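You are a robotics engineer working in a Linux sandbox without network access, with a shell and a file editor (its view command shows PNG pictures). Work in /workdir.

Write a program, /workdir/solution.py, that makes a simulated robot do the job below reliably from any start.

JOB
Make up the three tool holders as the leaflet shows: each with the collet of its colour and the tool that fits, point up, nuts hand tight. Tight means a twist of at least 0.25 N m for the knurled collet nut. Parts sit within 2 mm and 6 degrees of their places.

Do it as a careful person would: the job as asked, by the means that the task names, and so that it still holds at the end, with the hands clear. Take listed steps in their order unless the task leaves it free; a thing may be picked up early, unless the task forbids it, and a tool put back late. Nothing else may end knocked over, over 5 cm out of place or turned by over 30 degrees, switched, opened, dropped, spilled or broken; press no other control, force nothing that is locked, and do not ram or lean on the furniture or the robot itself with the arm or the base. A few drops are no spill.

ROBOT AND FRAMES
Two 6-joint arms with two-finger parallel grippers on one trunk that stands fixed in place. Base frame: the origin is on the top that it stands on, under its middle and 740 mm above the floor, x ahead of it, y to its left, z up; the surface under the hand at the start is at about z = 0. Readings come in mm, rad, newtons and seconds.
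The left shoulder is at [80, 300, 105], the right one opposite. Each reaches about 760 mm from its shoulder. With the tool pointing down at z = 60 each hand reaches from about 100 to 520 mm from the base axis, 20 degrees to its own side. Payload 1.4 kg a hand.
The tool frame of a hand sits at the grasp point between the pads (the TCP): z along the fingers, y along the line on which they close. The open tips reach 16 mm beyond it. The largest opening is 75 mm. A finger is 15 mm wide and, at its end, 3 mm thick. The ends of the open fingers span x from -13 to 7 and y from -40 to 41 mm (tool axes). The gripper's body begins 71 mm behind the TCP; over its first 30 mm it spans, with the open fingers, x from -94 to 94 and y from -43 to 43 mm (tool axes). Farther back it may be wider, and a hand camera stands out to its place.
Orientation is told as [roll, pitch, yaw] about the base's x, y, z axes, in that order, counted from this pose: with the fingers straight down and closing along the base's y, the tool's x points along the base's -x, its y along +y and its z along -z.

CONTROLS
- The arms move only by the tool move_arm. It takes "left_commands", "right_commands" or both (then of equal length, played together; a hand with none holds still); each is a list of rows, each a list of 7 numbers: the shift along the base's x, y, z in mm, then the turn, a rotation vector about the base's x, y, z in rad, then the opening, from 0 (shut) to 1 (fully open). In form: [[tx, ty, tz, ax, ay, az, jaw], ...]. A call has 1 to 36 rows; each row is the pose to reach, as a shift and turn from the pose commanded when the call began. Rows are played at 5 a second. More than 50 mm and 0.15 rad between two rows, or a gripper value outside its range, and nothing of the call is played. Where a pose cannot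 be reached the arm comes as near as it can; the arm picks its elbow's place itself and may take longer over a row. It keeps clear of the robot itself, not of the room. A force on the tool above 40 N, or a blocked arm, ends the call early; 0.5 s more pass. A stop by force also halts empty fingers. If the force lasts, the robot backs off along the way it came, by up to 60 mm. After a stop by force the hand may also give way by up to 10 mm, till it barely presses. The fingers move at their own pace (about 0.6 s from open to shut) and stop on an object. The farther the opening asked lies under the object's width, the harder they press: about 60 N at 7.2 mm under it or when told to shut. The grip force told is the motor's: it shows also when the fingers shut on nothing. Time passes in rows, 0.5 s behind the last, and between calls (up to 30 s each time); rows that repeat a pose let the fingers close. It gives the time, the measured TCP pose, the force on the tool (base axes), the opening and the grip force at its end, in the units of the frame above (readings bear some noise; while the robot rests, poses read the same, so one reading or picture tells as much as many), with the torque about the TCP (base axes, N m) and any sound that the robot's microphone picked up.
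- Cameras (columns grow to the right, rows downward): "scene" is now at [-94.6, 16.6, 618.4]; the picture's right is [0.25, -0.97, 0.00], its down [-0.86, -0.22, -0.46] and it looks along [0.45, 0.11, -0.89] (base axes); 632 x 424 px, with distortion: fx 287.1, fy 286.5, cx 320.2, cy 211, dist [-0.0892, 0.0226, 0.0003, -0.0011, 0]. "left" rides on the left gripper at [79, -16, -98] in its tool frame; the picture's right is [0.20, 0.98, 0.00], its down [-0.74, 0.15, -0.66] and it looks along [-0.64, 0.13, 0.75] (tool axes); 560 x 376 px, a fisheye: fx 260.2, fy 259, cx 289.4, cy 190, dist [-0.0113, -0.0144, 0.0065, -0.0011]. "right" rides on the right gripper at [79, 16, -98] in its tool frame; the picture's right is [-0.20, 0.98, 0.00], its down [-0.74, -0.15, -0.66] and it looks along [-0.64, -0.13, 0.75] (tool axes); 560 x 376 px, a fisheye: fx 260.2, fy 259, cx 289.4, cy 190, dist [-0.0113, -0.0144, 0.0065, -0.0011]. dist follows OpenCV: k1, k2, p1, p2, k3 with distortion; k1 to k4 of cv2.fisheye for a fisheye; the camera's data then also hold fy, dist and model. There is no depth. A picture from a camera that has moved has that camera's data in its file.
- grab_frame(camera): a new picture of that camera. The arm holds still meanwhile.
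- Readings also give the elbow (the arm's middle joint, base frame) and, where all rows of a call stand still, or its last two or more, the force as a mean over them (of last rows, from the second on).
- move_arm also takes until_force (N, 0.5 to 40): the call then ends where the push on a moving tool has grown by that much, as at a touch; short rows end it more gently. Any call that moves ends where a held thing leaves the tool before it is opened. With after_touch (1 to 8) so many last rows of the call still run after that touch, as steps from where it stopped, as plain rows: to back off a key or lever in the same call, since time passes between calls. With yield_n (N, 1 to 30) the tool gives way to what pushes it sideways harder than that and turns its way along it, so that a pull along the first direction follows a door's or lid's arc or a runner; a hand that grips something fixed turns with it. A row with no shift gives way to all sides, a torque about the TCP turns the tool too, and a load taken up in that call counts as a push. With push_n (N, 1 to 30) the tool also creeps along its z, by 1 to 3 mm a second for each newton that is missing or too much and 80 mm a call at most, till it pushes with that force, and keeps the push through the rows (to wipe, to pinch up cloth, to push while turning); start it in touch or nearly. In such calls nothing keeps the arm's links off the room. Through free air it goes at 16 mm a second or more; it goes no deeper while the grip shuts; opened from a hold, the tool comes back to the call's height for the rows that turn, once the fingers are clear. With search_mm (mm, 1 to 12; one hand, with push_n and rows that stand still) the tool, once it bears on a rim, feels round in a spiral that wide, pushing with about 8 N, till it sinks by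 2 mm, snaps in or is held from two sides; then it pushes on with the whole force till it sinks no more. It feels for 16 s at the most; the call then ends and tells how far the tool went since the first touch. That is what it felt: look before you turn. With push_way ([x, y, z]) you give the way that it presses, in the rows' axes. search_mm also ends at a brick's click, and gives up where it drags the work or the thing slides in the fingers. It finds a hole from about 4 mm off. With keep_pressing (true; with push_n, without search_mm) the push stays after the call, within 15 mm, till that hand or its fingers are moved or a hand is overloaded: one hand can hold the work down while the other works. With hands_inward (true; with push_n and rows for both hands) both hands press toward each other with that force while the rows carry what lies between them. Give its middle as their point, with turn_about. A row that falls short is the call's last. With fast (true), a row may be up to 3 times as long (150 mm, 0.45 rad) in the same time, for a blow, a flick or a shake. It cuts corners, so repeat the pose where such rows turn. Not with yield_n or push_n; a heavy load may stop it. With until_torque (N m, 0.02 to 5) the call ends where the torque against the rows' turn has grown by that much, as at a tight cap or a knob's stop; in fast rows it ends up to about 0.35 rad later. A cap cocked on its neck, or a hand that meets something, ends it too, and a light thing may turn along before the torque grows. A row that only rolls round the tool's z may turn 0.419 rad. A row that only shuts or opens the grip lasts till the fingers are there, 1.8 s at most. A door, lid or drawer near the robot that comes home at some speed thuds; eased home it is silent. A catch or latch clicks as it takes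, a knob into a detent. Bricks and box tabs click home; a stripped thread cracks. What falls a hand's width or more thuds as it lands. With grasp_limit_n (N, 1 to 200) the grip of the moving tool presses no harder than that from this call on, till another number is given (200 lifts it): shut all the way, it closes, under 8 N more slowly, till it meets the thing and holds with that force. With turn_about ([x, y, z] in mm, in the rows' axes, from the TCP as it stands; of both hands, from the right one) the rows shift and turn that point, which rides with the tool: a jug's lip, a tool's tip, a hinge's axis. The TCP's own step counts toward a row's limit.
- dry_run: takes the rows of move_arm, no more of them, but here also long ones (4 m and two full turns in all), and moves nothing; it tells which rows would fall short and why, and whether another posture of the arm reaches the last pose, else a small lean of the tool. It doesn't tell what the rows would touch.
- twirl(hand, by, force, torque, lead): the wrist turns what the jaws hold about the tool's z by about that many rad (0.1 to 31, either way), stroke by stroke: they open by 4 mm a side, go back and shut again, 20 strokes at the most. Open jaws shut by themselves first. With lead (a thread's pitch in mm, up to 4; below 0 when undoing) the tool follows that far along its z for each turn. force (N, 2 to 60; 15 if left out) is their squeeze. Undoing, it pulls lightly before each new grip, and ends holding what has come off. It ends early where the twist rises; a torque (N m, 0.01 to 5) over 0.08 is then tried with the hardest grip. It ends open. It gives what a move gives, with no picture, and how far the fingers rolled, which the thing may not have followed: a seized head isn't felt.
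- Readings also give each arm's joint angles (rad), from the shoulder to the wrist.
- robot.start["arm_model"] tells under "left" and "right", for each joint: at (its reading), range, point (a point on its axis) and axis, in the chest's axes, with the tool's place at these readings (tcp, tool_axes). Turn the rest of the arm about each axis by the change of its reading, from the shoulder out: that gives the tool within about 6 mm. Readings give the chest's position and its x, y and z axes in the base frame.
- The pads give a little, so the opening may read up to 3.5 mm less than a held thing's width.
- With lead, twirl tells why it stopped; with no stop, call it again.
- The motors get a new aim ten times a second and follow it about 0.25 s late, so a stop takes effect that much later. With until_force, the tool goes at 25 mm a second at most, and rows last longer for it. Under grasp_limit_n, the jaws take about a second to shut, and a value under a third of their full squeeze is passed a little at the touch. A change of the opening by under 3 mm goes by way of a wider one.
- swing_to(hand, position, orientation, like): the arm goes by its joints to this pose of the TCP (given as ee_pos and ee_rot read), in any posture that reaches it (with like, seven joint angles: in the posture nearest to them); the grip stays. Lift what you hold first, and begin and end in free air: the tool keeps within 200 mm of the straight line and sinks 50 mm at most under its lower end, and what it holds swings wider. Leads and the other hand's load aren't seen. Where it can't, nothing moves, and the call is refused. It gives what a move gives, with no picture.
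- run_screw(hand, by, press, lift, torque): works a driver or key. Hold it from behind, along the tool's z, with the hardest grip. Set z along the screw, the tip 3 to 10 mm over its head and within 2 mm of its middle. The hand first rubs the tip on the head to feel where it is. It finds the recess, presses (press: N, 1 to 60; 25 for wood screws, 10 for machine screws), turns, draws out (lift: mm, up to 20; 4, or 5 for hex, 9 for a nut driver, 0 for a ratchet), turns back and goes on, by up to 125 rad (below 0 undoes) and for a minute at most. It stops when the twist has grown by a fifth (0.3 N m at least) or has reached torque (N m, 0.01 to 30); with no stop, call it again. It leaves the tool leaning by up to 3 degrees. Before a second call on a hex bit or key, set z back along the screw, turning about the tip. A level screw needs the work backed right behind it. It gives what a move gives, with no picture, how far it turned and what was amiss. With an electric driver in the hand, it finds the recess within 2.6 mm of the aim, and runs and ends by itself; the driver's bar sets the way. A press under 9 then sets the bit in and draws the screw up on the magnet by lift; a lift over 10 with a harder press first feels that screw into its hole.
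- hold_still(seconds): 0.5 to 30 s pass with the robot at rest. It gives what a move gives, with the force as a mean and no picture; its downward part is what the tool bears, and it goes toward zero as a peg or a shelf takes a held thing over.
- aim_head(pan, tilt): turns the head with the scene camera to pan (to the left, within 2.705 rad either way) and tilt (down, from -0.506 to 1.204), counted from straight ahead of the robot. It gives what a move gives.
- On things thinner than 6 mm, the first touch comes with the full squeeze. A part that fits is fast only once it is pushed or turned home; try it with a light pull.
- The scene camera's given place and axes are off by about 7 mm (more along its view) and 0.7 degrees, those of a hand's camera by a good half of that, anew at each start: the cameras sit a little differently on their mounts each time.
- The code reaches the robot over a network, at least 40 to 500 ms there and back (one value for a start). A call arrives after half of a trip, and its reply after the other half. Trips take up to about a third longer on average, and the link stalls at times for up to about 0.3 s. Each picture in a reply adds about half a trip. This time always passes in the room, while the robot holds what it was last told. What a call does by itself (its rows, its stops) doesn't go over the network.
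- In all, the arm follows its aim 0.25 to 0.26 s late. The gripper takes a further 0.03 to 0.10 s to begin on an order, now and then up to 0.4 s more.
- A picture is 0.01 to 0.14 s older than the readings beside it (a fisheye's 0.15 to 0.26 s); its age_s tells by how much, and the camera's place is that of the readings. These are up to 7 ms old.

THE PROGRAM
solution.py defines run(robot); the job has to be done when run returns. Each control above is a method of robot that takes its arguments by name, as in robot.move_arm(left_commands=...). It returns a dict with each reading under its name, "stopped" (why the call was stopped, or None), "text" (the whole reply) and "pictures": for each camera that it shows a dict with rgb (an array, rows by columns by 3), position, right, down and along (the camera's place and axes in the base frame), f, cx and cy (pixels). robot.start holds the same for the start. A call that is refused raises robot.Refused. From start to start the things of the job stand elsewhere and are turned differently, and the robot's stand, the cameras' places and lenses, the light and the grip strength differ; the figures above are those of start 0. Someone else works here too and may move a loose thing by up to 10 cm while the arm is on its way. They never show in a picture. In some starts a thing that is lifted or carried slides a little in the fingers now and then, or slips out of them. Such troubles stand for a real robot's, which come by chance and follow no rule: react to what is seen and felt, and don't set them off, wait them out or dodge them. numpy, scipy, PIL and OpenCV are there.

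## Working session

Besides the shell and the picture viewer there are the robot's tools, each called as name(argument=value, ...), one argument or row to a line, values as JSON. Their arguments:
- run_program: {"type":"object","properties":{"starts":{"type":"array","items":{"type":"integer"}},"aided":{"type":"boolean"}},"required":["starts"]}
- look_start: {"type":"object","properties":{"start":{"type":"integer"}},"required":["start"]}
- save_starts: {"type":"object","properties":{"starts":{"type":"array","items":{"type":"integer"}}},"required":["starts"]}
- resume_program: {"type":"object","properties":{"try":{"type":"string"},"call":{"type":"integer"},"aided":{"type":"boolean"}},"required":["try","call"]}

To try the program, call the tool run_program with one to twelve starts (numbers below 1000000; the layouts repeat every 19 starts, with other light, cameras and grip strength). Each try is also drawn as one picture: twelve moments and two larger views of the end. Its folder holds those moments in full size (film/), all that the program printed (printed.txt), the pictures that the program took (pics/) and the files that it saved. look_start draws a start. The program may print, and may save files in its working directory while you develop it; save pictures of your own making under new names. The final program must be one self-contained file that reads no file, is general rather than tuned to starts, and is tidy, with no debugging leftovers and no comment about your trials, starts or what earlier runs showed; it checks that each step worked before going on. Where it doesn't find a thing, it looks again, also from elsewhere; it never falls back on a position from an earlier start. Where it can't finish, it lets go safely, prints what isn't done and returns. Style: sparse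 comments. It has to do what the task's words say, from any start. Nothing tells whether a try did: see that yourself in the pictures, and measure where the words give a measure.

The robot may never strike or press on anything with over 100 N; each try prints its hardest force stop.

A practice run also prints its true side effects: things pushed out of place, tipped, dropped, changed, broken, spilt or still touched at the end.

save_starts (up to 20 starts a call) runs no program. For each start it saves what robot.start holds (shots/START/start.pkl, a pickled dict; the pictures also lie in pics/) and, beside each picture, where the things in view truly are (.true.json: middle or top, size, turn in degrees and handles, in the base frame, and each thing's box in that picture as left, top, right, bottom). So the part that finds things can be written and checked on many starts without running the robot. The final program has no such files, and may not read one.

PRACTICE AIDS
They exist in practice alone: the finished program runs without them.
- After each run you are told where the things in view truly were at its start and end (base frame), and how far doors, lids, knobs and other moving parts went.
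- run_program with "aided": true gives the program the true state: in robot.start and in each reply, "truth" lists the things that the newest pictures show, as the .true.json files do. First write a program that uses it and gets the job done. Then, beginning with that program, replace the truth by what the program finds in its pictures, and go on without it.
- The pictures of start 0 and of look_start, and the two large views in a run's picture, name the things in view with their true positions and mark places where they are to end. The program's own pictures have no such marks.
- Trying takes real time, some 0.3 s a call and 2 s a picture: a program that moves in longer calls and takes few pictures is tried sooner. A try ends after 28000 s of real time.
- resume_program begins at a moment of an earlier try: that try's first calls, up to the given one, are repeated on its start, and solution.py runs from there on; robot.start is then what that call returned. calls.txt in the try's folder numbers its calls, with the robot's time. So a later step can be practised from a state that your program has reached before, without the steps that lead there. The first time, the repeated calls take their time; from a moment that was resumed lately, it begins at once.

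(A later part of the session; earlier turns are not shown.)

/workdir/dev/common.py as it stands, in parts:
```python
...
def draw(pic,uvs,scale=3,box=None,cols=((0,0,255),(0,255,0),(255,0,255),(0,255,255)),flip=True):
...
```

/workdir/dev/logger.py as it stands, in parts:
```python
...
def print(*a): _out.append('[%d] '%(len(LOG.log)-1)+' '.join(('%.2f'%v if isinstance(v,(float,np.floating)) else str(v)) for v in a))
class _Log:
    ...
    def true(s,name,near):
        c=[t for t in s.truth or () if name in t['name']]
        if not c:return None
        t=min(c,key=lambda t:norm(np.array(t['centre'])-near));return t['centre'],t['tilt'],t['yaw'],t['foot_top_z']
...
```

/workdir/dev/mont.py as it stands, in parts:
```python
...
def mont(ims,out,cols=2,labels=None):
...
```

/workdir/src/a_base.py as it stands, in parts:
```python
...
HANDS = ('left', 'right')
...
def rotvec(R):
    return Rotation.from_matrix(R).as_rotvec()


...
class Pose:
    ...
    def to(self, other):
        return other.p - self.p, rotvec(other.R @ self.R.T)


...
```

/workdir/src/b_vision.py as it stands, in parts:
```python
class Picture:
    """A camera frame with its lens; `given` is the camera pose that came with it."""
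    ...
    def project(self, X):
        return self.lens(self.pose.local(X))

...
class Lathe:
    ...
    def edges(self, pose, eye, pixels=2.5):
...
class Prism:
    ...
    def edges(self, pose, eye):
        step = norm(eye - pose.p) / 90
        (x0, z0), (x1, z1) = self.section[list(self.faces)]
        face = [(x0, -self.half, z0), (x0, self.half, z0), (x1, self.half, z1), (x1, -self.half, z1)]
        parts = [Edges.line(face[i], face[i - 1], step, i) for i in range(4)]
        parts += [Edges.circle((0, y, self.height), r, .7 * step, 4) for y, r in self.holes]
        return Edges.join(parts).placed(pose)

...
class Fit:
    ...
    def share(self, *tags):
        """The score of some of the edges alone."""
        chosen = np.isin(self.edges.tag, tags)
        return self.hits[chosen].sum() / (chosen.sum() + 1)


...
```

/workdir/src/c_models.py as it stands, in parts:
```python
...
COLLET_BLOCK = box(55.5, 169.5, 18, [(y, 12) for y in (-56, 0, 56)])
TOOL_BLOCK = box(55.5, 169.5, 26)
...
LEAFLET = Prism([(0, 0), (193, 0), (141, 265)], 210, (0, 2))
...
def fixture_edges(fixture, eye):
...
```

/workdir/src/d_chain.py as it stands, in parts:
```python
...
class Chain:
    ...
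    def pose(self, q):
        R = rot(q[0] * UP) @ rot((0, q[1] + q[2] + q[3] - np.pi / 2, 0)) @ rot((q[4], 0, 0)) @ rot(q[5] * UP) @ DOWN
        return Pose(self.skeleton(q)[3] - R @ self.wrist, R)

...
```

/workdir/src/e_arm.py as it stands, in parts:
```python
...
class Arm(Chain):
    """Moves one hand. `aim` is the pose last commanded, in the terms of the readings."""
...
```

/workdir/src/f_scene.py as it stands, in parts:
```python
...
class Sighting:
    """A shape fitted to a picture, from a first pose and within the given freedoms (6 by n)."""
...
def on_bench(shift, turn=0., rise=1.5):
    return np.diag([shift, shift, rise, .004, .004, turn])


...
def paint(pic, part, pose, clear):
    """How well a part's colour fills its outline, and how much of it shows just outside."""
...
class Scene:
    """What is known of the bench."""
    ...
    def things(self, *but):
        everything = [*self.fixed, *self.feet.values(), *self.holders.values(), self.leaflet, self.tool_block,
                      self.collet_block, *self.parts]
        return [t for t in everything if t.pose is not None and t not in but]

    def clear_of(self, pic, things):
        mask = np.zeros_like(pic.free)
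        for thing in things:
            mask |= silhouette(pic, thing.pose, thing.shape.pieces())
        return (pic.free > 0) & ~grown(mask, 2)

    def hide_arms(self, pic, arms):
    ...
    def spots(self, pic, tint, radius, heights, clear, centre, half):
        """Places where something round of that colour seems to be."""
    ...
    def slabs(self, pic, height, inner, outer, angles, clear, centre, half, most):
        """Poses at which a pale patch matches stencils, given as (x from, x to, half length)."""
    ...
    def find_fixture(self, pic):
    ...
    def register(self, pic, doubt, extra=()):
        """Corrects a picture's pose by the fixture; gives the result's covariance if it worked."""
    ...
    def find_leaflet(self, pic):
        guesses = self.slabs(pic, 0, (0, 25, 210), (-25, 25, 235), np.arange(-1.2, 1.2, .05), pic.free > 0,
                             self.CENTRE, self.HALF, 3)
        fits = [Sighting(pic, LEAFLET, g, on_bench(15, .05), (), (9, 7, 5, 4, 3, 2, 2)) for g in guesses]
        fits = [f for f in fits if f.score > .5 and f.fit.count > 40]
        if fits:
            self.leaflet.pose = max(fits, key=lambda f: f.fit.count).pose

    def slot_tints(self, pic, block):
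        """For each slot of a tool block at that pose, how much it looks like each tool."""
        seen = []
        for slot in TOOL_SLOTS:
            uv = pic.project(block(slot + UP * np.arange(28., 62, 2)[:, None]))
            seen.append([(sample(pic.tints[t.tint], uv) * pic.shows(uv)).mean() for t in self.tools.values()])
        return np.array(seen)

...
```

```bash
cd /workdir && cat src/f_scene.py dev/t_scene.py dev/common.py dev/logger.py dev/build.sh dev/exlib.py dev/mont.py dev/posed.py
```

```text
class Thing:
    def __init__(self, name, shape, pose=None):
        self.name, self.shape, self.pose = name, shape, pose


class Part(Thing):
    """A collet, tool or nut. `holder` is set while it sits on one."""

    def __init__(self, kind, colour=None):
        shape = NUT if kind == 'nut' else (COLLETS if kind == 'collet' else TOOLS)[colour]
        super().__init__(kind if colour is None else f'{kind} for the {colour} holder', shape)
        self.kind, self.colour = kind, colour
        self.tint = colour if kind == 'collet' else dict(red='yellow', blue='pale').get(colour, 'dark')
        self.holder = None

    @property
    def middle(self):
        return self.pose(UP * self.shape.height / 2)


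class Sighting:
    """A shape fitted to a picture, from a first pose and within the given freedoms (6 by n)."""

    def __init__(self, pic, shape, pose, freedoms, others=(), reaches=(5, 4, 3, 2, 1.5, 1.5), pivot=None):
        eye, view = pic.pose.p, pic.pose.inv()
        placed = lambda x: pose.moved(*(freedoms @ x).reshape(2, 3), pivot)
        others = [t for t in others if norm(np.cross(unit(pose.p - eye), t.pose(UP * t.shape.height / 2) - eye))
                  < t.shape.radius + t.shape.height / 2 + shape.radius + shape.height]

        def outline(x):
            edges = shape.edges(placed(x), eye)
            for thing in others:
                edges = edges[~thing.shape.hides(thing.pose, eye, edges.X, .3)]
            return edges.placed(placed(x).inv())

        self.fit = Fit(pic, lambda x: view @ placed(x), outline, np.zeros(freedoms.shape[1]), reaches)
        self.pose, self.score = placed(self.fit.x), self.fit.score


def on_bench(shift, turn=0., rise=1.5):
    return np.diag([shift, shift, rise, .004, .004, turn])


def silhouette(pic, pose, pieces):
    mask = np.zeros_like(pic.free)
    for piece in pieces:
        X = pic.pose.local(pose(piece))
        if (X[:, 2] > 5).any():
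            fill(mask, pic.lens(X[X[:, 2] > 5]))
    return mask


def paint(pic, part, pose, clear):
    """How well a part's colour fills its outline, and how much of it shows just outside."""
    inside = silhouette(pic, pose, part.shape.pieces(24 if part.kind == 'collet' else -1)) > 0
    width = int(np.sqrt(inside.sum()) / 10) + 1
    around = grown(inside, 2 * width + 1) & ~grown(inside, width) & clear
    tint = pic.tints[part.tint]
    return tint[inside & clear].sum() / ((inside & clear).sum() + 3), tint[around].sum() / (around.sum() + 3)


def peaks(score, floor, apart, most):
    score, found = score.copy(), []
    while len(found) < most and score.max() > floor:
        i, j = np.unravel_index(score.argmax(), score.shape)
        found.append((i, j))
        score[max(i - apart, 0):i + apart + 1, max(j - apart, 0):j + apart + 1] = floor
    return found


def standing_out(layer, known, inner, outer):
    """Mean of a top view under one stencil less its mean under another, where it is known."""
    spread = lambda image, k: cv2.filter2D(image.astype(np.float32), -1, k.astype(np.float32), borderType=0)
    means = [spread(layer * known, k) / (spread(known, k) + .12 * k.sum()) for k in (inner, outer)]
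    return 1.12 * (means[0] - means[1])


class Scene:
    """What is known of the bench."""

    CENTRE, HALF = (310, 0), (400, 850)

    def __init__(self, arms):
        self.arms, self.fixture = arms, None
        self.fixed = [Thing('post', POST, Pose())]
        self.feet = {arm: Thing('arm', ARM_FOOT, Pose(arm.base * (1, 1, 0))) for arm in arms}
        self.fixed += [Thing('arm plate', ARM_PLATE, foot.pose) for foot in self.feet.values()]
        self.holders = {}
        self.leaflet = Thing('leaflet', LEAFLET)
        self.tool_block, self.collet_block = Thing('tool block', TOOL_BLOCK), Thing('collet block', COLLET_BLOCK)
        self.collets, self.tools = ({c: Part(kind, c) for c in COLOURS} for kind in ('collet', 'tool'))
        self.nuts = [Part('nut') for _ in COLOURS]

    @property
    def parts(self):
        return [*self.collets.values(), *self.tools.values(), *self.nuts]

    def things(self, *but):
        everything = [*self.fixed, *self.feet.values(), *self.holders.values(), self.leaflet, self.tool_block,
                      self.collet_block, *self.parts]
        return [t for t in everything if t.pose is not None and t not in but]

    def clear_of(self, pic, things):
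        mask = np.zeros_like(pic.free)
        for thing in things:
            mask |= silhouette(pic, thing.pose, thing.shape.pieces())
        return (pic.free > 0) & ~grown(mask, 2)

    def hide_arms(self, pic, arms):
        for arm in arms:
            X, r = arm.body(arm.q, arm.gap)
            X = pic.pose.local(X)
            ahead = X[:, 2] > .3 * norm(X)
            X, r = X[ahead], r[ahead] + 6
            sizes = norm(pic.lens(X + r[:, None] * unit(np.cross(X, UP))) - pic.lens(X))
            for (u, v), size in zip(pic.lens(X), sizes):
                cv2.circle(pic.free, (int(u), int(v)), int(size) + 1, 0, -1)

    def spots(self, pic, tint, radius, heights, clear, centre, half):
        """Places where something round of that colour seems to be."""
        step = max(2., radius / 7)
        places = grid(centre, half, step)
        pixels = [pic.project(places + UP * z) for z in heights]
        seen = [sample(clear.astype(np.uint8), uv, cv2.INTER_NEAREST) > 0 for uv in pixels]
        layer = np.min([np.where(s, sample(pic.tints[tint], uv), 1) for s, uv in zip(seen, pixels)], 0)
        n = int(1.6 * radius / step) + 1
        r = norm(grid((0, 0), n * step, step))
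        score = standing_out(layer, np.any(seen, 0), r < radius, (r > radius + 3) & (r < n * step))
        return [places[ij] for ij in peaks(score, .25, int(1.5 * radius / step), 8)]

    def slabs(self, pic, height, inner, outer, angles, clear, centre, half, most):
        """Poses at which a pale patch matches stencils, given as (x from, x to, half length)."""
        places = grid(centre, half, 5)
        uv = pic.project(places + UP * height)
        layer, known = sample(pic.tints['pale'], uv), sample(clear.astype(np.uint8), uv, cv2.INTER_NEAREST)
        cells, scores = grid((0, 0), 5 * (int(np.hypot(outer[0], outer[2]) / 5) + 1), 5), []
        for a in angles:
            x, y, _ = np.moveaxis(cells @ rot(UP * a), -1, 0)
            within = [(x > x0) & (x < x1) & (np.abs(y) < h) for x0, x1, h in (inner, outer)]
            scores.append(standing_out(layer, known, within[0], within[1] & ~within[0]))
        best = np.argmax(scores, 0)
        return [Pose(places[ij], rot(UP * angles[best[ij]])) for ij in peaks(np.max(scores, 0), .4, 10, most)]

    def find_fixture(self, pic):
        bands = [self.spots(pic, c, 10, (70,), pic.free > 0, self.CENTRE, self.HALF) for c in COLOURS]
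        bands = [(p + 14 * unit((p - pic.pose.p) * (1, 1, 0)), i) for i, spots in enumerate(bands) for p in spots]
        guesses = []
        for (a, i), (b, j) in combinations(bands, 2):
            apart, turn = norm(a - b), np.arctan((b - a)[0] / ((a - b)[1] + 1e-9))
            middles = [a, b] if abs(apart - 100) < 16 else [(a + b) / 2] if abs(apart - 200) < 18 else []
            guesses += [Pose(middle, rot(UP * turn)) for middle in middles if i != j]
        given, best = pic.pose, 100
        for guess in guesses:
            edges = fixture_edges(guess, given.p).placed(given.inv())
            turned = given @ Pose(R=rot(best_shift(pic, edges, .03)))
            guess = Pose(pic.on_plane(pic.lens(turned.local(guess.p + 50 * UP)), 50) - 50 * UP, guess.R)
            placed = lambda x: guess.moved(x[:3] * 10, UP * x[3] * .05)
            fit = Fit(pic, lambda x: given.inv() @ placed(x),
                      lambda x: fixture_edges(Pose(), placed(x).local(given.p)), np.zeros(4), (4, 3, 3, 2, 2, 1.5, 1.5))
            ring = Edges.circle(70 * UP, 16.5, 3).X
            ring = ring[ring[:, 0] < -8]
            seen = np.array([[sample(pic.tints[c], pic.project(pose(ring))).mean() for c in COLOURS]
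                             for pose in holder_poses(placed(fit.x))])
            order = max(permutations(range(3)), key=lambda order: seen[range(3), order].sum())
            if fit.score > .58 and fit.count > best and np.median(seen[range(3), order]) > .25:
                best, found, colours = fit.count, placed(fit.x), [COLOURS[i] for i in order]
        if best == 100:
            return False
        self.fixture = Pose(found.p * (1, 1, 0), found.R)
        poses = holder_poses(self.fixture)
        self.holders = {c: Thing(f'{c} holder', HOLDER, pose) for c, pose in zip(colours, poses)}
        self.fixed += [Thing('plate', PLATE, self.fixture)] + [Thing('lug', LUG, p @ Pose((34, 0, 0))) for p in poses]
        return True

    def register(self, pic, doubt, extra=()):
        """Corrects a picture's pose by the fixture; gives the result's covariance if it worked."""
        guess, wide = pic.pose, np.sqrt(np.trace(doubt[3:, 3:]))
        others = [t for t in self.things() if isinstance(t, Part) or t is self.tool_block] + list(extra)
        if wide > .018:
            edges = fixture_edges(self.fixture, guess.p).placed(guess.inv())
            guess = guess @ Pose(R=rot(best_shift(pic, edges, min(2 * wide, .17))))
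        root = 2 * np.linalg.cholesky(doubt)
        camera = lambda x: guess.moved(*(root @ x).reshape(2, 3))

        def outline(x):
            eye = camera(x).p
            edges = fixture_edges(self.fixture, eye)
            for thing in others:
                edges = edges[~thing.shape.hides(thing.pose, eye, edges.X, 1)]
            return edges

        reaches = (8, 6, 5, 4, 3, 2, 1.5, 1.5) if wide > .03 else (4, 3, 2, 1.5, 1.5)
        fit = Fit(pic, lambda x: camera(x).inv(), outline, np.zeros(6), reaches)
        pic.fit = fit
        if fit.score > .45 and fit.count > 80:
            pic.pose = camera(fit.x)
            return root @ np.linalg.inv(fit.info / 4 + .05 * np.eye(6)) @ root.T

    def find_leaflet(self, pic):
        guesses = self.slabs(pic, 0, (0, 25, 210), (-25, 25, 235), np.arange(-1.2, 1.2, .05), pic.free > 0,
                             self.CENTRE, self.HALF, 3)
        fits = [Sighting(pic, LEAFLET, g, on_bench(15, .05), (), (9, 7, 5, 4, 3, 2, 2)) for g in guesses]
        fits = [f for f in fits if f.score > .5 and f.fit.count > 40]
        if fits:
            self.leaflet.pose = max(fits, key=lambda f: f.fit.count).pose

    def slot_tints(self, pic, block):
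        """For each slot of a tool block at that pose, how much it looks like each tool."""
        seen = []
        for slot in TOOL_SLOTS:
            uv = pic.project(block(slot + UP * np.arange(28., 62, 2)[:, None]))
            seen.append([(sample(pic.tints[t.tint], uv) * pic.shows(uv)).mean() for t in self.tools.values()])
        return np.array(seen)

    def find_blocks(self, pic, centre=CENTRE, half=HALF):
        others = self.things(self.tool_block, self.collet_block, *self.tools.values())
        clear = self.clear_of(pic, [t for t in others if not isinstance(t, Part)])
        for guess in self.slabs(pic, 22, (-28, 28, 85), (-46, 46, 105), np.arange(-1.55, 1.6, .1), clear,
                                centre, half, 4):
            full, empty = (Sighting(pic, shape, guess, on_bench(10, .08), others, (8, 6, 4, 3, 2, 1.5))
                           for shape in (TOOL_BLOCK, COLLET_BLOCK))
            if empty.score > .5 and empty.fit.share(4) > .55:
                self.collet_block.pose = empty.pose
            elif full.score > .55 and min(full.fit.share(0, 2), full.fit.share(1, 3)) > .4:
                self.set_tool_block(pic, full.pose)

    def set_tool_block(self, pic, pose):
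        before = self.tool_block.pose
        if before is None:
            seen = self.slot_tints(pic, pose)
            order = max(permutations(range(3)), key=lambda order: seen[order, range(3)] @ (2, 1, .2))
            if seen[order[0], 0] < .3 or seen[order[1], 1] < .3:
                return
            for tool, slot in zip(self.tools.values(), order):
                tool.pose = pose @ Pose(TOOL_SLOTS[slot])
        else:
            if pose.R[:, 0] @ before.R[:, 0] < 0:
                pose = pose.moved(turn=UP * np.pi)
            for tool in filter(self.in_block, self.tools.values()):
                tool.pose = pose @ before.inv() @ tool.pose
        self.tool_block.pose = pose

    def in_block(self, part):
        block = self.tool_block.pose
        return (part.kind == 'tool' and part.pose is not None and part.pose.z[2] > .9
                and min(norm(block(TOOL_SLOTS) - part.pose.p)) < 6)

    def sightings(self, pic, part, centre=CENTRE, half=HALF):
        """Where parts like this one show on the bench, the best first."""
        others = self.things(*(p for p in self.parts if p.shape is part.shape and p.holder is None))
        alike = [t for t in others if t in self.holders.values() or getattr(t, 'tint', None) == part.tint]
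        clear = self.clear_of(pic, others if part.tint == 'dark' else alike)
        radius, heights = (20, (3, 19)) if part.kind == 'nut' else (12, (27, 32))
        found = []
        for place in self.spots(pic, part.tint, radius, heights, clear, centre, half):
            seen = Sighting(pic, part.shape, Pose(place), on_bench(5), others,
                            (6, 4, 3, 2, 1.5, 1.5) if pic.fisheye else (2, 1.5, 1.5))
            inside, outside = paint(pic, part, seen.pose, clear)
            uv = pic.project(Edges.circle(place, 45, 6).X)
            bench = sample(pic.tints['bench'], uv)[sample(clear.astype(np.uint8), uv, cv2.INTER_NEAREST) > 0]
            room = min(t.shape.distance(t.pose, [seen.pose(10 * UP)])[0] for t in others)
            seen.merit = seen.score + inside - outside
            seen.why = np.array([seen.score, inside, outside, bench.sum() / (len(bench) + 1), room, seen.fit.count])
            if seen.score > .45 and inside - outside > .45 and bench.sum() > .3 * len(bench) + 1 and room > 4:
                found.append(seen)
        return sorted(found, key=lambda seen: -seen.merit)


exec(open('/workdir/dev/common.py').read())
import time
class Fake:
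    def __init__(s,st):s.start=st
W=[]
for s in map(int,sys.argv[1:]) if sys.argv[1:] else sorted(map(int,os.listdir('shots'))):
    t0=time.time();d=pickle.load(open(f'shots/{s}/start.pkl','rb'));pic=Picture(d['pictures']['scene'])
    T=json.load(open(f'shots/{s}/pics/000_scene.true.json'))['things']
    arms=[Arm(Fake(d),h) for h in HANDS];S=Scene(arms);S.hide_arms(pic,arms)
    mg=[t for t in T if 'magn' in t['name']][0]['centre'];F=np.array([mg[0]-360,mg[1]-460,0])
    if not S.find_fixture(pic):print(s,'NO FIXTURE');continue
    S.register(pic,np.diag([3,3,10,.008,.008,.008])**2)
    G=Pose(F)@S.fixture.inv();S.find_leaflet(pic);S.find_blocks(pic);o=[f'{s} fix',(S.fixture.p-F)[:2].round(0),''.join(c[0] for c in S.holders)]
    for th,loc in((S.leaflet,(96,0,0)),(S.tool_block,(0,0,0)),(S.collet_block,(0,0,0)),(S.tools['red'],(0,0,0))):
        t=[t for t in T if t['name']==(th.name if 'red' not in th.name else 'thin end mill')]
        o.append('-' if th.pose is None else int(norm((G(th.pose(loc))-t[0]['centre'])[:2])) if t else '?')
    for p in [*S.collets.values(),S.nuts[0]]:
        tt=[np.array(t['centre']) for t in T if ((p.colour or 'x')+'-r' in t['name'] or (p.kind=='nut' and 'nut' in t['name']))];got=set()
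        for f in S.sightings(pic,p):
            e=[norm((G(f.pose.p)-t)[:2]) for t in tt]+[999]
            if min(e)<12:got.add(np.argmin(e));W.append(np.r_[f.why,min(e)])
            else:o.append(f'FALSE {p.tint} {G(f.pose.p).round()} {f.why}')
        o+=[f'miss {p.tint} {t[:2]}'+('' if pic.shows(pic.project(G.local(t))) else ' (hidden)') for i,t in enumerate(tt) if i not in got]
    print(*o,round(time.time()-t0,1))
print(np.percentile(W,[0,5,50,95,100],axis=0))
import glob,pickle,sys,os,json
os.chdir('/workdir');sys.path.insert(0,'dev')
for f in sorted(glob.glob('src/*.py')): exec(compile(open(f).read(),f,'exec'))
from mont import mont
np.set_printoptions(suppress=True,linewidth=170,precision=2)
def shots(run):
    L=pickle.load(open(glob.glob(f'runs/{run}*')[0]+'/log.pkl','rb'));last={};out=[]
    for i,(n,k,o) in enumerate(L):
        if 'left_ee_pos' in o: last=o
        if n=='grab_frame': out.append((i,k['camera'],o['pictures'][k['camera']],last,o.get('truth')))
    return L[0][2],out
def draw(pic,uvs,scale=3,box=None,cols=((0,0,255),(0,255,0),(255,0,255),(0,255,255)),flip=True):
    if box is None:
        a=np.vstack(uvs);lo=np.maximum(a.min(0)-10,0).astype(int);hi=(a.max(0)+10).astype(int);box=(*lo,*hi)
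    im=pic.rgb[box[1]:box[3],box[0]:box[2],::-1].astype(np.uint8)
    if scale>20: scale=scale/max(im.shape[:2])
    im=cv2.resize(im,None,fx=scale,fy=scale,interpolation=cv2.INTER_CUBIC)
    for uv,c in zip(uvs,cols*9):
        for p in (uv-box[:2]+.5)*scale-.5: cv2.circle(im,(int(round(p[0])),int(round(p[1]))),1 if scale>2.5 else 0,c,-1)
    return im[::-1,::-1].copy() if flip and pic.fisheye else im
import pickle as _pk, traceback as _tb, time as _tm, builtins as _bi
_out=[]
def print(*a): _out.append('[%d] '%(len(LOG.log)-1)+' '.join(('%.2f'%v if isinstance(v,(float,np.floating)) else str(v)) for v in a))
class _Log:
    def __init__(s,r): s._r=r;s.start=r.start;s.Refused=r.Refused;s.log=[('start',None,r.start)];s.truth=r.start.get('truth');s.T={};s.extra=[]
    def __getattr__(s,n):
        f=getattr(s._r,n)
        def g(**k):
            t=_tm.time();o=f(**k);s.log.append((n,k,o));s.T.setdefault(n,[]).append(_tm.time()-t)
            if n=='grab_frame' and o.get('truth'):s.truth=o['truth']
            return o
        return g
    def note(s):
        return ' | '.join(l for l in s.log[-1][2]['text'].split('\n') if not l.startswith(('left_','right_','chest','head')) and 'joints allow' not in l)
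    def true(s,name,near):
        c=[t for t in s.truth or () if name in t['name']]
        if not c:return None
        t=min(c,key=lambda t:norm(np.array(t['centre'])-near));return t['centre'],t['tilt'],t['yaw'],t['foot_top_z']
_run=run
def run(robot):
    global LOG
    LOG=r=_Log(robot);np.set_printoptions(suppress=True,linewidth=170,precision=2);t=_tm.time()
    try:_run(r)
    except Exception:print(_tb.format_exc());_bi.print('CRASH')
    finally:
        print('wall',_tm.time()-t,'cpu',_tm.process_time(),{k:(len(v),round(sum(v))) for k,v in r.T.items()})
        _pk.dump(r.log,open('log.pkl','wb'));open('log.txt','w').write('\n'.join(_out)+'\n');_pk.dump(r.extra,open('extra.pkl','wb'))
#!/bin/bash
cd /workdir; cat src/*.py "$@" dev/logger.py > solution.py; python3 -m py_compile solution.py
def stance(arm,p,pitch,roll=0):
    d=np.array(p)-arm.base
    return Pose(p,rot(UP*(np.arctan2(d[1],d[0])+roll))@rot((0,-pitch,0))@DOWN)
def locate(arm,F,others=()):
    pic=arm.picture();play,doubt=arm.camera_doubt(arm.q);g=pic.pose
    wide=np.sqrt(np.trace(doubt[3:,3:]))>.02
    if wide:g=g@Pose(R=rot(best_shift(pic,fixture_edges(F,g.p).placed(g.inv()),.15)))
    L=np.linalg.cholesky(play+doubt)*2
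    cam=lambda x:g.moved(*(L@x).reshape(2,3))
    def out(x):
        eye=cam(x).p;e=fixture_edges(F,eye)
        for sh,po in others:e=e[~sh.hides(po,eye,e.X,1.5)]
        return e
    f=Fit(pic,lambda x:cam(x).inv(),out,np.zeros(6),(8,6,5,4,3,2,1.5,1.5) if wide else (4,3,2,1.5,1.5))
    pic.fit=f
    if f.score>.45 and f.count>60:
        pic.innov=pic.pose.to(cam(f.x));pic.pose=c=cam(f.x);q=arm.q
        arm.learn(lambda e:np.r_[c.to(arm.real(q,e)@arm.mount(e))],play+L@np.linalg.inv(f.info/4+.05*np.eye(6))@L.T)
    else:pic.innov=None
    return pic
def goto(arm,pose,step=35,**k):
    q=arm.solve(pose)
    if arm.slack(q)<0:print('SLACK',arm.slack(q),q)
    return arm.play(arm.between(arm.joints(arm.aim),q,step)+[q],**k)
import sys,cv2,numpy as np,glob,os
def mont(ims,out,cols=2,labels=None):
    h=max(i.shape[0] for i in ims);w=max(i.shape[1] for i in ims)
    rows=(len(ims)+cols-1)//cols
    o=np.zeros((h*rows,w*cols,3),np.uint8)
    for k,i in enumerate(ims):
        y,x=k//cols*h,k%cols*w
        o[y:y+i.shape[0],x:x+i.shape[1]]=i
        if labels: cv2.putText(o,str(labels[k]),(x+3,y+14),0,.5,(0,255,255),1)
    cv2.imwrite(out,o)
if __name__=='__main__':
    # mont.py run out cols scale crop ids...
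    run,out,cols,sc,crop=sys.argv[1:6]
    d=glob.glob(f'runs/{run}*')[0]
    fs=[f for i in sys.argv[6:] for f in sorted(glob.glob(f'{d}/pics/{int(i):03d}_*.png'))]
    ims=[]
    for f in fs:
        im=cv2.imread(f)
        if crop!='-':
            a=[int(v) for v in crop.split(',')];im=im[a[1]:a[3],a[0]:a[2]]
        if 'scene' not in f: im=im[::-1,::-1]
        ims.append(cv2.resize(im,None,fx=float(sc),fy=float(sc),interpolation=cv2.INTER_CUBIC))
    mont(ims,'v/'+out+'.png',int(cols),[os.path.basename(f)[:-4] for f in fs])
exec(open('/workdir/dev/common.py').read());exec(open('dev/exlib.py').read())
class Fake:
    def __init__(s,st):s.start=st
    def grab_frame(s,camera):return {'pictures':{camera:s.d}}
out=[]
for run in('003','004_start1','004_start8'):
    st,S=shots(run);r=Fake(st);arms={h:Arm(r,h) for h in HANDS};I={h:[] for h in HANDS}
    if run=='003':S=S[3:8]+S[:3]+S[13:15]+S[8:13]
    for i,c,d,last,tr in S:
        if c=='scene':continue
        r.d=d;a=arms[c];a.note(last);pic=locate(a,Pose([310,-100,0]))
        if pic.innov is not None:I[c].append(np.r_[pic.innov[0],np.degrees(pic.innov[1]),pic.fit.score,a.mount_fit.score])
        elif pic.fit.count>60:print('fail',run,i,pic.fit.score)
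        out.append((run,i,c,d,pic.pose.p,pic.pose.R,pic.free,tr,pic.innov is not None and pic.fit.count>200))
    for h in HANDS:print(run,h,len(I[h]),'rms',np.sqrt(np.mean(np.square(I[h][2:]),0)),'min',np.min(I[h],0)[6:])
pickle.dump(out,open('/tmp/posed.pkl','wb'))
```

View /workdir/start0/pics/000_scene.png

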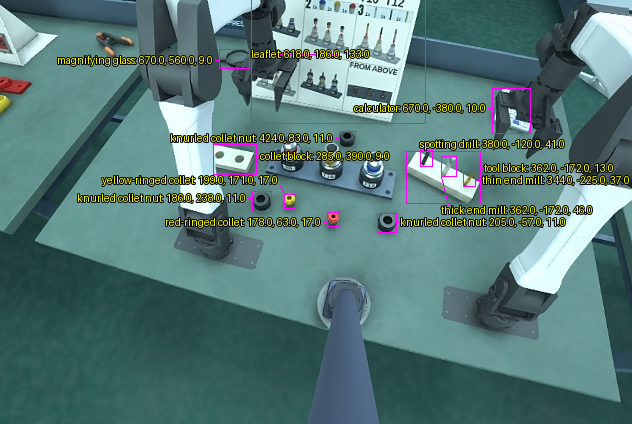

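```bash
cd /workdir && python3 - <<'E'
import json,os
for s in range(19):
    T=json.load(open(f'shots/{s}/pics/000_scene.true.json'))['things']
    mg=[t for t in T if 'magn' in t['name']][0]['centre']
    o=[f"{s} F({mg[0]-360},{mg[1]-460})"]
    for t in T:
        n=t['name']
        if 'magn' in n or 'calc' in n: continue
        if 'mill' in n or 'drill' in n: continue
        k={'leaflet':'L','tool block':'TB','collet block':'CB'}.get(n, 'N' if 'nut' in n else n[:3])
        o.append(f"{k}({t['centre'][0]},{t['centre'][1]}"+(f",{t['yaw']})" if k in('L','TB','CB') else ')'))
    print(*o)
print(T)
E
```

```text
0 F(310.0,100.0) red(178.0,63.0) yel(199.0,171.0) blu(209.0,451.0) N(186.0,238.0) N(424.0,83.0) N(205.0,-57.0) TB(362.0,-172.0,-109.0) CB(285.0,390.0,-90.0) L(618.0,186.0,-90.0)
1 F(310.0,-100.0) red(155.0,-57.0) yel(391.0,65.0) blu(395.0,-31.0) N(540.0,249.0) N(369.0,256.0) N(382.0,-238.0) CB(285.0,190.0,-90.0) TB(199.0,-287.0,-70.0) L(600.0,-141.0,-72.0)
2 F(260.0,-150.0) red(384.0,25.0) yel(193.0,-57.0) blu(348.0,-179.0) N(104.0,107.0) N(111.0,-65.0) N(19.0,-452.0) L(493.0,-267.0,-90.0) TB(281.0,-439.0,-125.0) CB(235.0,140.0,-90.0)
3 F(310.0,-100.0) red(398.0,88.0) yel(283.0,147.0) blu(213.0,-159.0) N(264.0,292.0) N(350.0,262.0) N(180.0,-74.0) TB(207.0,-419.0,-55.0) CB(227.0,96.0,-105.0) L(596.0,-43.0,-99.0)
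4 F(310.0,-100.0) red(96.0,77.0) yel(428.0,222.0) blu(157.0,79.0) N(374.0,54.0) N(320.0,328.0) N(426.0,-166.0) TB(294.0,-402.0,-125.0) CB(285.0,190.0,-90.0) L(642.0,-107.0,-105.0)
5 F(310.0,-100.0) red(434.0,-99.0) yel(97.0,130.0) blu(337.0,305.0) N(437.0,271.0) N(184.0,-60.0) N(511.0,-363.0) TB(303.0,-380.0,-64.0) CB(285.0,190.0,-90.0) L(591.0,-6.0,-98.0)
6 F(260.0,-250.0) red(438.0,-41.0) yel(407.0,25.0) blu(164.0,46.0) N(368.0,-77.0) N(160.0,-255.0) N(74.0,-565.0) L(586.0,-370.0,-94.0) CB(235.0,40.0,-90.0) TB(240.0,-565.0,-84.0)
7 F(260.0,-150.0) red(356.0,-169.0) yel(361.0,-81.0) blu(111.0,48.0) N(75.0,157.0) N(129.0,-30.0) N(153.0,-181.0) CB(235.0,140.0,-90.0) L(545.0,-63.0,-104.0) TB(148.0,-449.0,-115.0)
8 F(310.0,-100.0) red(394.0,102.0) yel(182.0,-132.0) blu(379.0,204.0) N(386.0,330.0) N(162.0,141.0) N(444.0,-359.0) CB(285.0,190.0,-90.0) TB(175.0,-374.0,-78.0) L(633.0,-38.0,-93.0)
9 F(260.0,-100.0) red(154.0,238.0) yel(317.0,185.0) blu(120.0,-106.0) N(397.0,154.0) N(339.0,76.0) N(394.0,-207.0) CB(235.0,190.0,-90.0) L(553.0,-119.0,-86.0) TB(177.0,-338.0,-72.0)
10 F(310.0,-100.0) red(462.0,38.0) yel(515.0,291.0) blu(104.0,19.0) N(476.0,123.0) N(557.0,106.0) N(306.0,-376.0) L(541.0,-212.0,-86.0) CB(285.0,190.0,-90.0) TB(176.0,-381.0,-98.0)
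11 F(310.0,-100.0) red(411.0,-169.0) yel(217.0,76.0) blu(390.0,297.0) N(207.0,-31.0) N(403.0,-51.0) N(165.0,-104.0) CB(285.0,190.0,-90.0) TB(202.0,-354.0,-112.0) L(657.0,-118.0,-97.0)
12 F(260.0,150.0) red(175.0,90.0) yel(380.0,295.0) blu(58.0,479.0) N(425.0,585.0) N(340.0,180.0) N(385.0,-147.0) L(566.0,148.0,-97.0) CB(235.0,440.0,-90.0) TB(170.0,-125.0,-123.0)
13 F(260.0,-150.0) red(387.0,-148.0) yel(113.0,-82.0) blu(342.0,-71.0) N(468.0,129.0) N(278.0,294.0) N(158.0,-211.0) L(592.0,-150.0,-89.0) CB(235.0,140.0,-90.0) TB(190.0,-473.0,-91.0)
14 F(310.0,-150.0) red(371.0,163.0) yel(130.0,33.0) blu(462.0,-70.0) N(424.0,-145.0) N(394.0,74.0) N(154.0,-190.0) TB(341.0,-492.0,-53.0) CB(285.0,140.0,-90.0) L(625.0,-64.0,-95.0)
15 F(310.0,-100.0) red(393.0,-179.0) yel(375.0,207.0) blu(460.0,270.0) N(406.0,-90.0) N(218.0,-94.0) N(401.0,-435.0) CB(285.0,190.0,-90.0) TB(182.0,-332.0,-64.0) L(623.0,-149.0,-78.0)
16 F(310.0,-150.0) red(426.0,-172.0) yel(438.0,-49.0) blu(538.0,57.0) N(167.0,40.0) N(191.0,-56.0) N(400.0,-315.0) CB(285.0,140.0,-90.0) L(601.0,-208.0,-99.0) TB(149.0,-424.0,-97.0)
17 F(310.0,-100.0) red(249.0,-29.0) yel(552.0,73.0) blu(419.0,-99.0) N(266.0,359.0) N(396.0,129.0) N(389.0,-334.0) CB(285.0,190.0,-90.0) L(614.0,-210.0,-100.0) TB(188.0,-279.0,-80.0)
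18 F(310.0,-100.0) red(336.0,317.0) yel(182.0,-100.0) blu(417.0,-37.0) N(468.0,188.0) N(124.0,-93.0) N(447.0,-94.0) CB(285.0,190.0,-90.0) TB(170.0,-390.0,-93.0) L(653.0,-94.0,-83.0)
[{'name': 'red-ringed collet', 'centre': [336.0, 317.0, 17.0], 'size': [26.0, 26.0, 34.0], 'yaw': 119.0, 'tilt': 0, 'foot_top_z': [0.0, 34.0], 'box': [95, 255, 113, 272]}, {'name': 'thin end mill', 'centre': [166.0, -446.0, 37.0], 'size': [8.0, 8.0, 66.0], 'yaw': -93.0, 'tilt': 0, 'foot_top_z': [4.0, 70.0], 'box': [484, 232, 498, 247]}, {'name': 'yellow-ringed collet', 'centre': [182.0, -100.0, 17.0], 'size': [26.0, 26.0, 34.0], 'yaw': 100.0, 'tilt': 0, 'foot_top_z': [0.0, 34.0], 'box': [317, 273, 330, 291]}, {'name': 'blue-ringed collet', 'centre': [417.0, -37.0, 17.0], 'size': [26.0, 26.0, 34.0], 'yaw': 31.0, 'tilt': 0, 'foot_top_z': [0.0, 34.0], 'box': [262, 189, 273, 205]}, {'name': 'knurled collet nut', 'centre': [468.0, 188.0, 11.0], 'size': [42.0, 42.0, 22.0], 'yaw': 174.0, 'tilt': 0, 'foot_top_z': [0.0, 22.0], 'box': [157, 193, 178, 213]}, {'name': 'knurled collet nut', 'centre': [124.0, -93.0, 11.0], 'size': [42.0, 42.0, 22.0], 'yaw': -100.0, 'tilt': 0, 'foot_top_z': [0.0, 22.0], 'box': [317, 301, 340, 326]}, {'name': 'knurled collet nut', 'centre': [447.0, -94.0, 11.0], 'size': [42.0, 42.0, 22.0], 'yaw': 82.0, 'tilt': 0, 'foot_top_z': [0.0, 22.0], 'box': [281, 175, 299, 193]}, {'name': 'collet block', 'centre': [285.0, 190.0, 9.0], 'size': [170.0, 56.0, 18.0], 'yaw': -90.0, 'tilt': 0, 'foot_top_z': [0.0, 18.0], 'box': [123, 249, 214, 299]}, {'name': 'tool block', 'centre': [170.0, -390.0, 13.0], 'size': [170.0, 56.0, 26.0], 'yaw': -93.0, 'tilt': 0, 'foot_top_z': [0.0, 26.0], 'box': [416, 232, 506, 276]}, {'name': 'magnifying glass', 'centre': [670.0, 360.0, 9.0], 'size': [190.0, 83.0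, 18.0], 'yaw': -70.0, 'tilt': 0, 'foot_top_z': [0.0, 18.0], 'handles': [[654.0, 405.0, 9.0]], 'box': [107, 137, 138, 162]}, {'name': 'leaflet', 'centre': [653.0, -94.0, 133.0], 'size': [420.0, 193.0, 265.0], 'yaw': -83.0, 'tilt': 0, 'foot_top_z': [0.0, 265.0], 'box': [156, 11, 357, 177]}, {'name': 'calculator', 'centre': [670.0, -580.0, 10.0], 'size': [100.0, 145.0, 20.0], 'yaw': -102.0, 'tilt': 0, 'foot_top_z': [0.0, 20.0], 'box': [411, 81, 437, 116]}]
```

```bash
cd /workdir && cat > /tmp/a.py <<'E'
exec(open('/workdir/dev/common.py').read())
class Fake:
    def __init__(s,st):s.start=st
ims=[]
for s in (0,8):
    d=pickle.load(open(f'shots/{s}/start.pkl','rb'));pic=Picture(d['pictures']['scene'])
    arms=[Arm(Fake(d),h) for h in HANDS];S=Scene(arms);S.hide_arms(pic,arms)
    t=pic.tints
    a=pic.rgb[...,::-1]*(0.55+.45*pic.free[...,None])
    b=t['red'][...,None]*(0,0,255)+t['yellow'][...,None]*(0,255,255)+t['blue'][...,None]*(255,0,0)+t['pale'][...,None]*(255,255,255)+t['dark'][...,None]*(160,0,160)+t['bench'][...,None]*(0,90,0)
    ims+=[a.astype(np.uint8),np.clip(b,0,255).astype(np.uint8)]
mont(ims,'v/a.png',2)
E
python3 /tmp/a.py; python3 dev/t_scene.py 0 1 2 3 8
```

```text
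0 fix [ 9. -4.] ryb 17 - 10 - miss blue [209. 451.] (hidden) miss dark [424.  83.] miss dark [205. -57.] 1.9
1 fix [-4.  4.] ryb 3 - 0 - miss red [155. -57.] miss yellow [391.  65.] miss blue [395. -31.] FALSE dark [ 474. -736.   -0.] [  0.45   0.79   0.31   0.37 369.42   6.79] miss dark [540. 249.] 2.0
2 fix [-2.  0.] ryb 15 - - - miss red [384.  25.] 1.8
3 fix [3. 4.] ryb 2 - 76 - miss red [398.  88.] miss yellow [283. 147.] FALSE dark [ 529. -530.    0.] [  0.58   0.88   0.14   0.82 280.67  13.96] 1.7
8 fix [-4.  6.] ryb 3 - 55 - miss red [394. 102.] 2.5
[[  0.71   0.73   0.     0.81  20.52  19.28   0.12]
 [  0.74   0.75   0.     0.86  31.94  19.97   0.33]
 [  0.79   0.86   0.     0.98  75.45  37.11   3.12]
 [  0.87   0.95   0.     0.98 134.52  50.63  11.79]
 [  0.9    0.95   0.01   0.98 136.79  50.78  11.83]]
```

View /workdir/v/a.png

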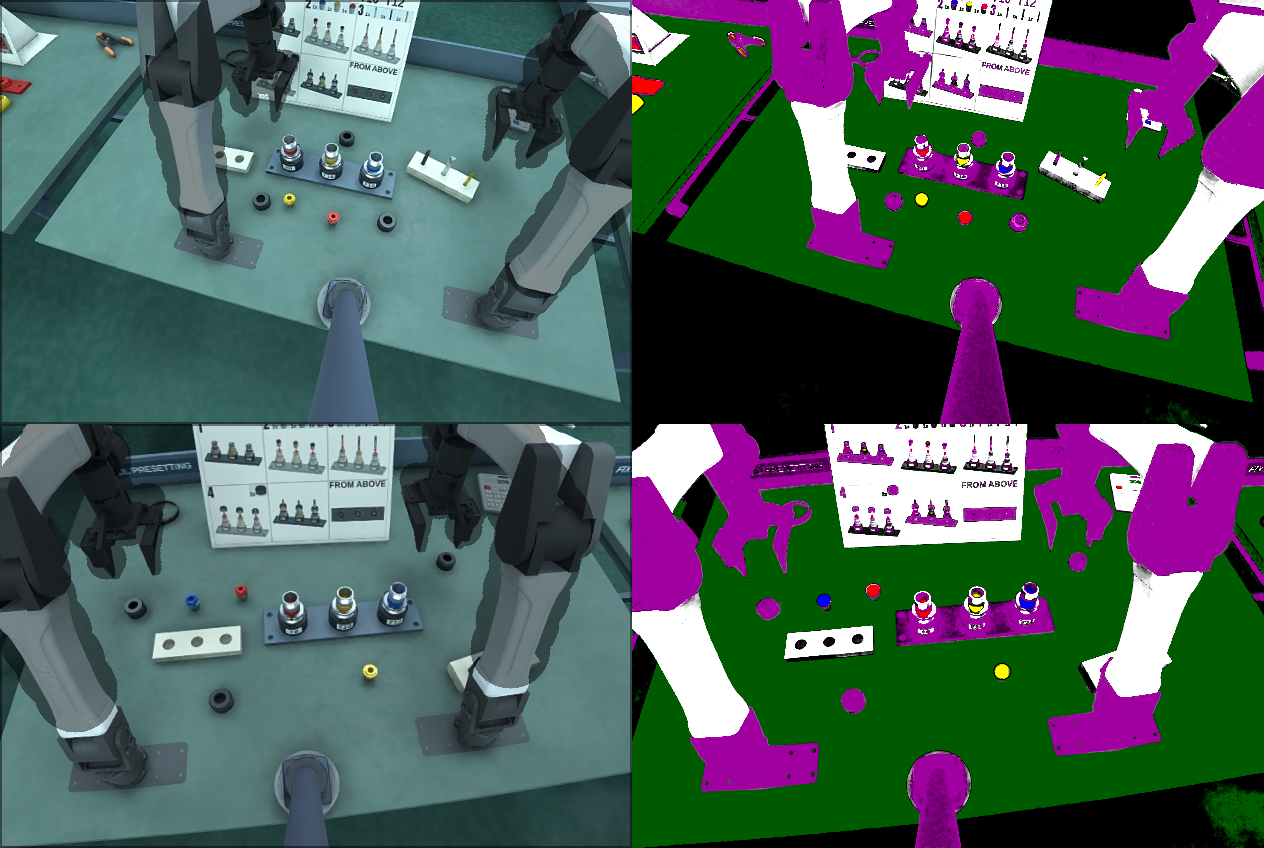

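```bash
cd /workdir && cat > /tmp/a.py <<'E'
exec(open('/workdir/dev/common.py').read())
class Fake:
    def __init__(s,st):s.start=st
ims=[]
for s in (0,8):
    d=pickle.load(open(f'shots/{s}/start.pkl','rb'));pic=Picture(d['pictures']['scene'])
    arms=[Arm(Fake(d),h) for h in HANDS];S=Scene(arms);S.hide_arms(pic,arms)
    S.find_fixture(pic);p0=pic.pose;S.register(pic,np.diag([3,3,10,.008,.008,.008])**2);print(p0.to(pic.pose),pic.fit.score,S.fixture.p,rotvec(S.fixture.R))
    S.find_leaflet(pic)
    U=[pic.project(fixture_edges(S.fixture,pic.pose.p).X),pic.project(LEAFLET.edges(S.leaflet.pose,pic.pose.p).X)]
    clear=S.clear_of(pic,S.things())
    A=[];B=[]
    for g in S.slabs(pic, 22, (-28, 28, 85), (-46, 46, 105), np.arange(-1.55, 1.6, .1), clear,S.CENTRE,S.HALF,4):
        for sh in(TOOL_BLOCK,COLLET_BLOCK):
            f=Sighting(pic,sh,g,on_bench(10,.08),[],(8,6,4,3,2,1.5));print(g.p,f.pose.p,f.score,[round(f.fit.share(i),2) for i in range(5)]);B.append(pic.project(sh.edges(f.pose,pic.pose.p).X))
        print(S.slot_tints(pic,f.pose).ravel())
    for part in(S.collets['red'],S.nuts[0]):
        radius, heights = (20, (3, 19)) if part.kind == 'nut' else (12, (27, 32))
        for pl in S.spots(pic,part.tint,radius,heights,clear,S.CENTRE,S.HALF):
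            f=Sighting(pic,part.shape,Pose(pl),on_bench(5),[],(2,1.5,1.5));print(part.tint,pl,f.pose.p,f.score,f.fit.count,paint(pic,part,f.pose,clear));A.append(pic.project(part.shape.edges(f.pose,pic.pose.p).X))
    ims.append(draw(pic,U+[np.vstack(A),np.vstack(B)],2.6,(100,60,560,300)))
mont(ims,'v/a.png',1)
E
python3 /tmp/a.py
```

```text
(array([ 2.03, -0.56, -4.31]), array([0., 0., 0.])) 0.5475235486358387 [318.54  95.81   0.  ] [ 0.  0. -0.]
[300. 385.   0.] [297.39 387.13   0.02] 0.9173256873116266 [np.float64(0.82), np.float64(0.79), np.float64(0.0), np.float64(0.79), np.float64(0.0)]
[300. 385.   0.] [302.78 391.46   0.16] 0.8933472658230568 [np.float64(0.78), np.float64(0.71), np.float64(0.0), np.float64(0.76), np.float64(0.88)]
[0.  0.  0.8 0.  0.  0.  0.  0.  0. ]
[ 390. -190.    0.] [ 379.42 -184.37   -0.14] 0.6634798157093543 [np.float64(0.85), np.float64(0.61), np.float64(0.0), np.float64(0.75), np.float64(0.0)]
[ 390. -190.    0.] [ 386.23 -188.86   -0.14] 0.3793807548202579 [np.float64(0.79), np.float64(0.62), np.float64(0.01), np.float64(0.42), np.float64(0.17)]
[0.88 0.   0.06 0.   0.   0.53 0.   0.01 0.49]
[ 335. -195.    0.] [ 345.58 -188.42    0.13] 0.18119268280204395 [np.float64(0.36), np.float64(0.22), np.float64(0.01), np.float64(0.1), np.float64(0.0)]
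[ 335. -195.    0.] [ 340.68 -194.5     0.1 ] 0.19353337140223034 [np.float64(0.29), np.float64(0.19), np.float64(0.0), np.float64(0.17), np.float64(0.2)]
[0.   0.   0.75 0.   0.   1.   0.   0.   0.12]
[ 410. -245.    0.] [ 410.   -232.93   -0.11] 0.11783821416052413 [np.float64(0.24), np.float64(0.13), np.float64(0.0), np.float64(0.08), np.float64(0.0)]
[ 410. -245.    0.] [ 405.1  -236.37   -0.15] 0.12651375292918662 [np.float64(0.18), np.float64(0.17), np.float64(0.0), np.float64(0.11), np.float64(0.11)]
[0. 0. 1. 0. 0. 0. 0. 0. 0.]
red [190.  62.   0.] [191.3   60.27   0.08] 0.7895309816680143 38.6870181017327 (np.float64(0.8006641387939453), np.float64(0.0))
dark [198.57 238.57   0.  ] [199.96 239.07   0.2 ] 0.7628637808394994 44.246099288690964 (np.float64(0.8435119014458369), np.float64(0.0))
dark [  32.86 -584.29    0.  ] [  33.36 -585.23    0.09] 0.22362763523164247 5.143435610327777 (np.float64(0.766744543004919), np.float64(0.0))
dark [ 44.29 775.71   0.  ] [ 43.21 776.14   0.03] 0.2902108178668711 11.028011078941102 (np.float64(0.8251019646139706), np.float64(0.09168046893495502))
dark [158.57 332.86   0.  ] [158.23 332.14  -0.04] 0.26639779405814046 7.9919338217442135 (np.float64(0.7431822035047743), np.float64(0.02655547289621262))
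dark [ 155.71 -350.      0.  ] [ 155.21 -351.01    0.03] 0.3273061089783682 6.218816070588996 (np.float64(0.7060029463334517), np.float64(0.0009054705611805417))
dark [ 215.71 -644.29    0.  ] [ 215.71 -644.29    0.  ] 0.0 0 (np.float64(0.7046158333134845), np.float64(0.21952840487162273))
dark [550.   781.43   0.  ] [551.02 779.88  -0.08] 0.2938268960612577 4.113576544857608 (np.float64(0.7251571655273438), np.float64(0.3392652893066406))
dark [-75.71  -7.14   0.  ] [-76.42  -7.35  -0.  ] 0.12776836912079628 8.304943992851758 (np.float64(0.7915281315439755), np.float64(0.49025040638597706))
(array([-1.97,  1.12,  3.52]), array([-0., -0., -0.])) 0.8021492362142498 [306.25 -94.23  -0.  ] [0. 0. 0.]
[280. 195.   0.] [276.16 193.57  -0.16] 0.9233077122806723 [np.float64(0.8), np.float64(0.91), np.float64(0.6), np.float64(0.91), np.float64(0.0)]
[280. 195.   0.] [280.7  195.72   0.34] 0.9323770027394872 [np.float64(0.83), np.float64(0.83), np.float64(0.78), np.float64(0.86), np.float64(0.95)]
[0.   0.   0.83 0.   0.   0.84 0.   0.   0.84]
[ 170. -370.    0.] [ 170.94 -368.18   -0.01] 0.6519105870480516 [np.float64(0.0), np.float64(0.8), np.float64(0.8), np.float64(0.0), np.float64(0.0)]
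[ 170. -370.    0.] [ 174.18 -371.87    0.05] 0.46926791992581185 [np.float64(0.0), np.float64(0.78), np.float64(0.78), np.float64(0.32), np.float64(0.08)]
[0.   0.   0.   0.   0.   0.   0.   0.18 0.  ]
[ 105. -325.    0.] [ 104.62 -324.6     0.02] 0.3776960878962472 [np.float64(0.16), np.float64(0.2), np.float64(0.83), np.float64(0.36), np.float64(0.0)]
[ 105. -325.    0.] [ 110.15 -323.24   -0.03] 0.2143817054601086 [np.float64(0.0), np.float64(0.06), np.float64(0.11), np.float64(0.34), np.float64(0.23)]
[0.   1.   0.   0.   0.   1.   0.   0.3  0.01]
[275. 140.   0.] [276.08 147.13   0.08] 0.6601706082982013 [np.float64(0.82), np.float64(0.68), np.float64(0.0), np.float64(0.68), np.float64(0.0)]
[275. 140.   0.] [280.87 139.86   0.15] 0.5661647372576974 [np.float64(0.13), np.float64(0.58), np.float64(0.0), np.float64(0.6), np.float64(0.64)]
[0.   0.   0.   0.   0.   0.83 0.   0.   0.84]
dark [155.71 147.14   0.  ] [157.11 146.47   0.07] 0.8434717556280701 50.60830533768421 (np.float64(0.9036617387630456), np.float64(0.0))
dark [ 438.57 -352.86    0.  ] [ 441.03 -353.06    0.16] 0.8635127851922162 36.26753697807308 (np.float64(0.8247849193971548), np.float64(0.0))
dark [381.43 335.71   0.  ] [381.91 336.99   0.07] 0.8406111887432167 36.986892304701534 (np.float64(0.9351634450763538), np.float64(0.014483822903162996))
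dark [ 358.57 -804.29    0.  ] [ 358.57 -804.29    0.  ] 0.0 0 (np.float64(0.6296853489345975), np.float64(0.1715253070720191))
dark [532.86 544.29   0.  ] [532.86 544.29   0.  ] 0.0 0 (np.float64(0.7794979572296142), np.float64(0.09556437142287628))
dark [ 495.71 -767.14    0.  ] [ 495.7  -767.94    0.09] 0.23415179456840005 4.917187685936401 (np.float64(0.8823809780917324), np.float64(0.4083091526815336))
dark [ 458.57 -721.43    0.  ] [ 459.93 -721.08    0.07] 0.3947898796634669 5.921848194952004 (np.float64(0.8638652879364637), np.float64(0.22158461350661057))
dark [ 298.57 -767.14    0.  ] [ 298.57 -767.14    0.  ] 0.0 0 (np.float64(0.5542996104170637), np.float64(0.02018431897433299))
```

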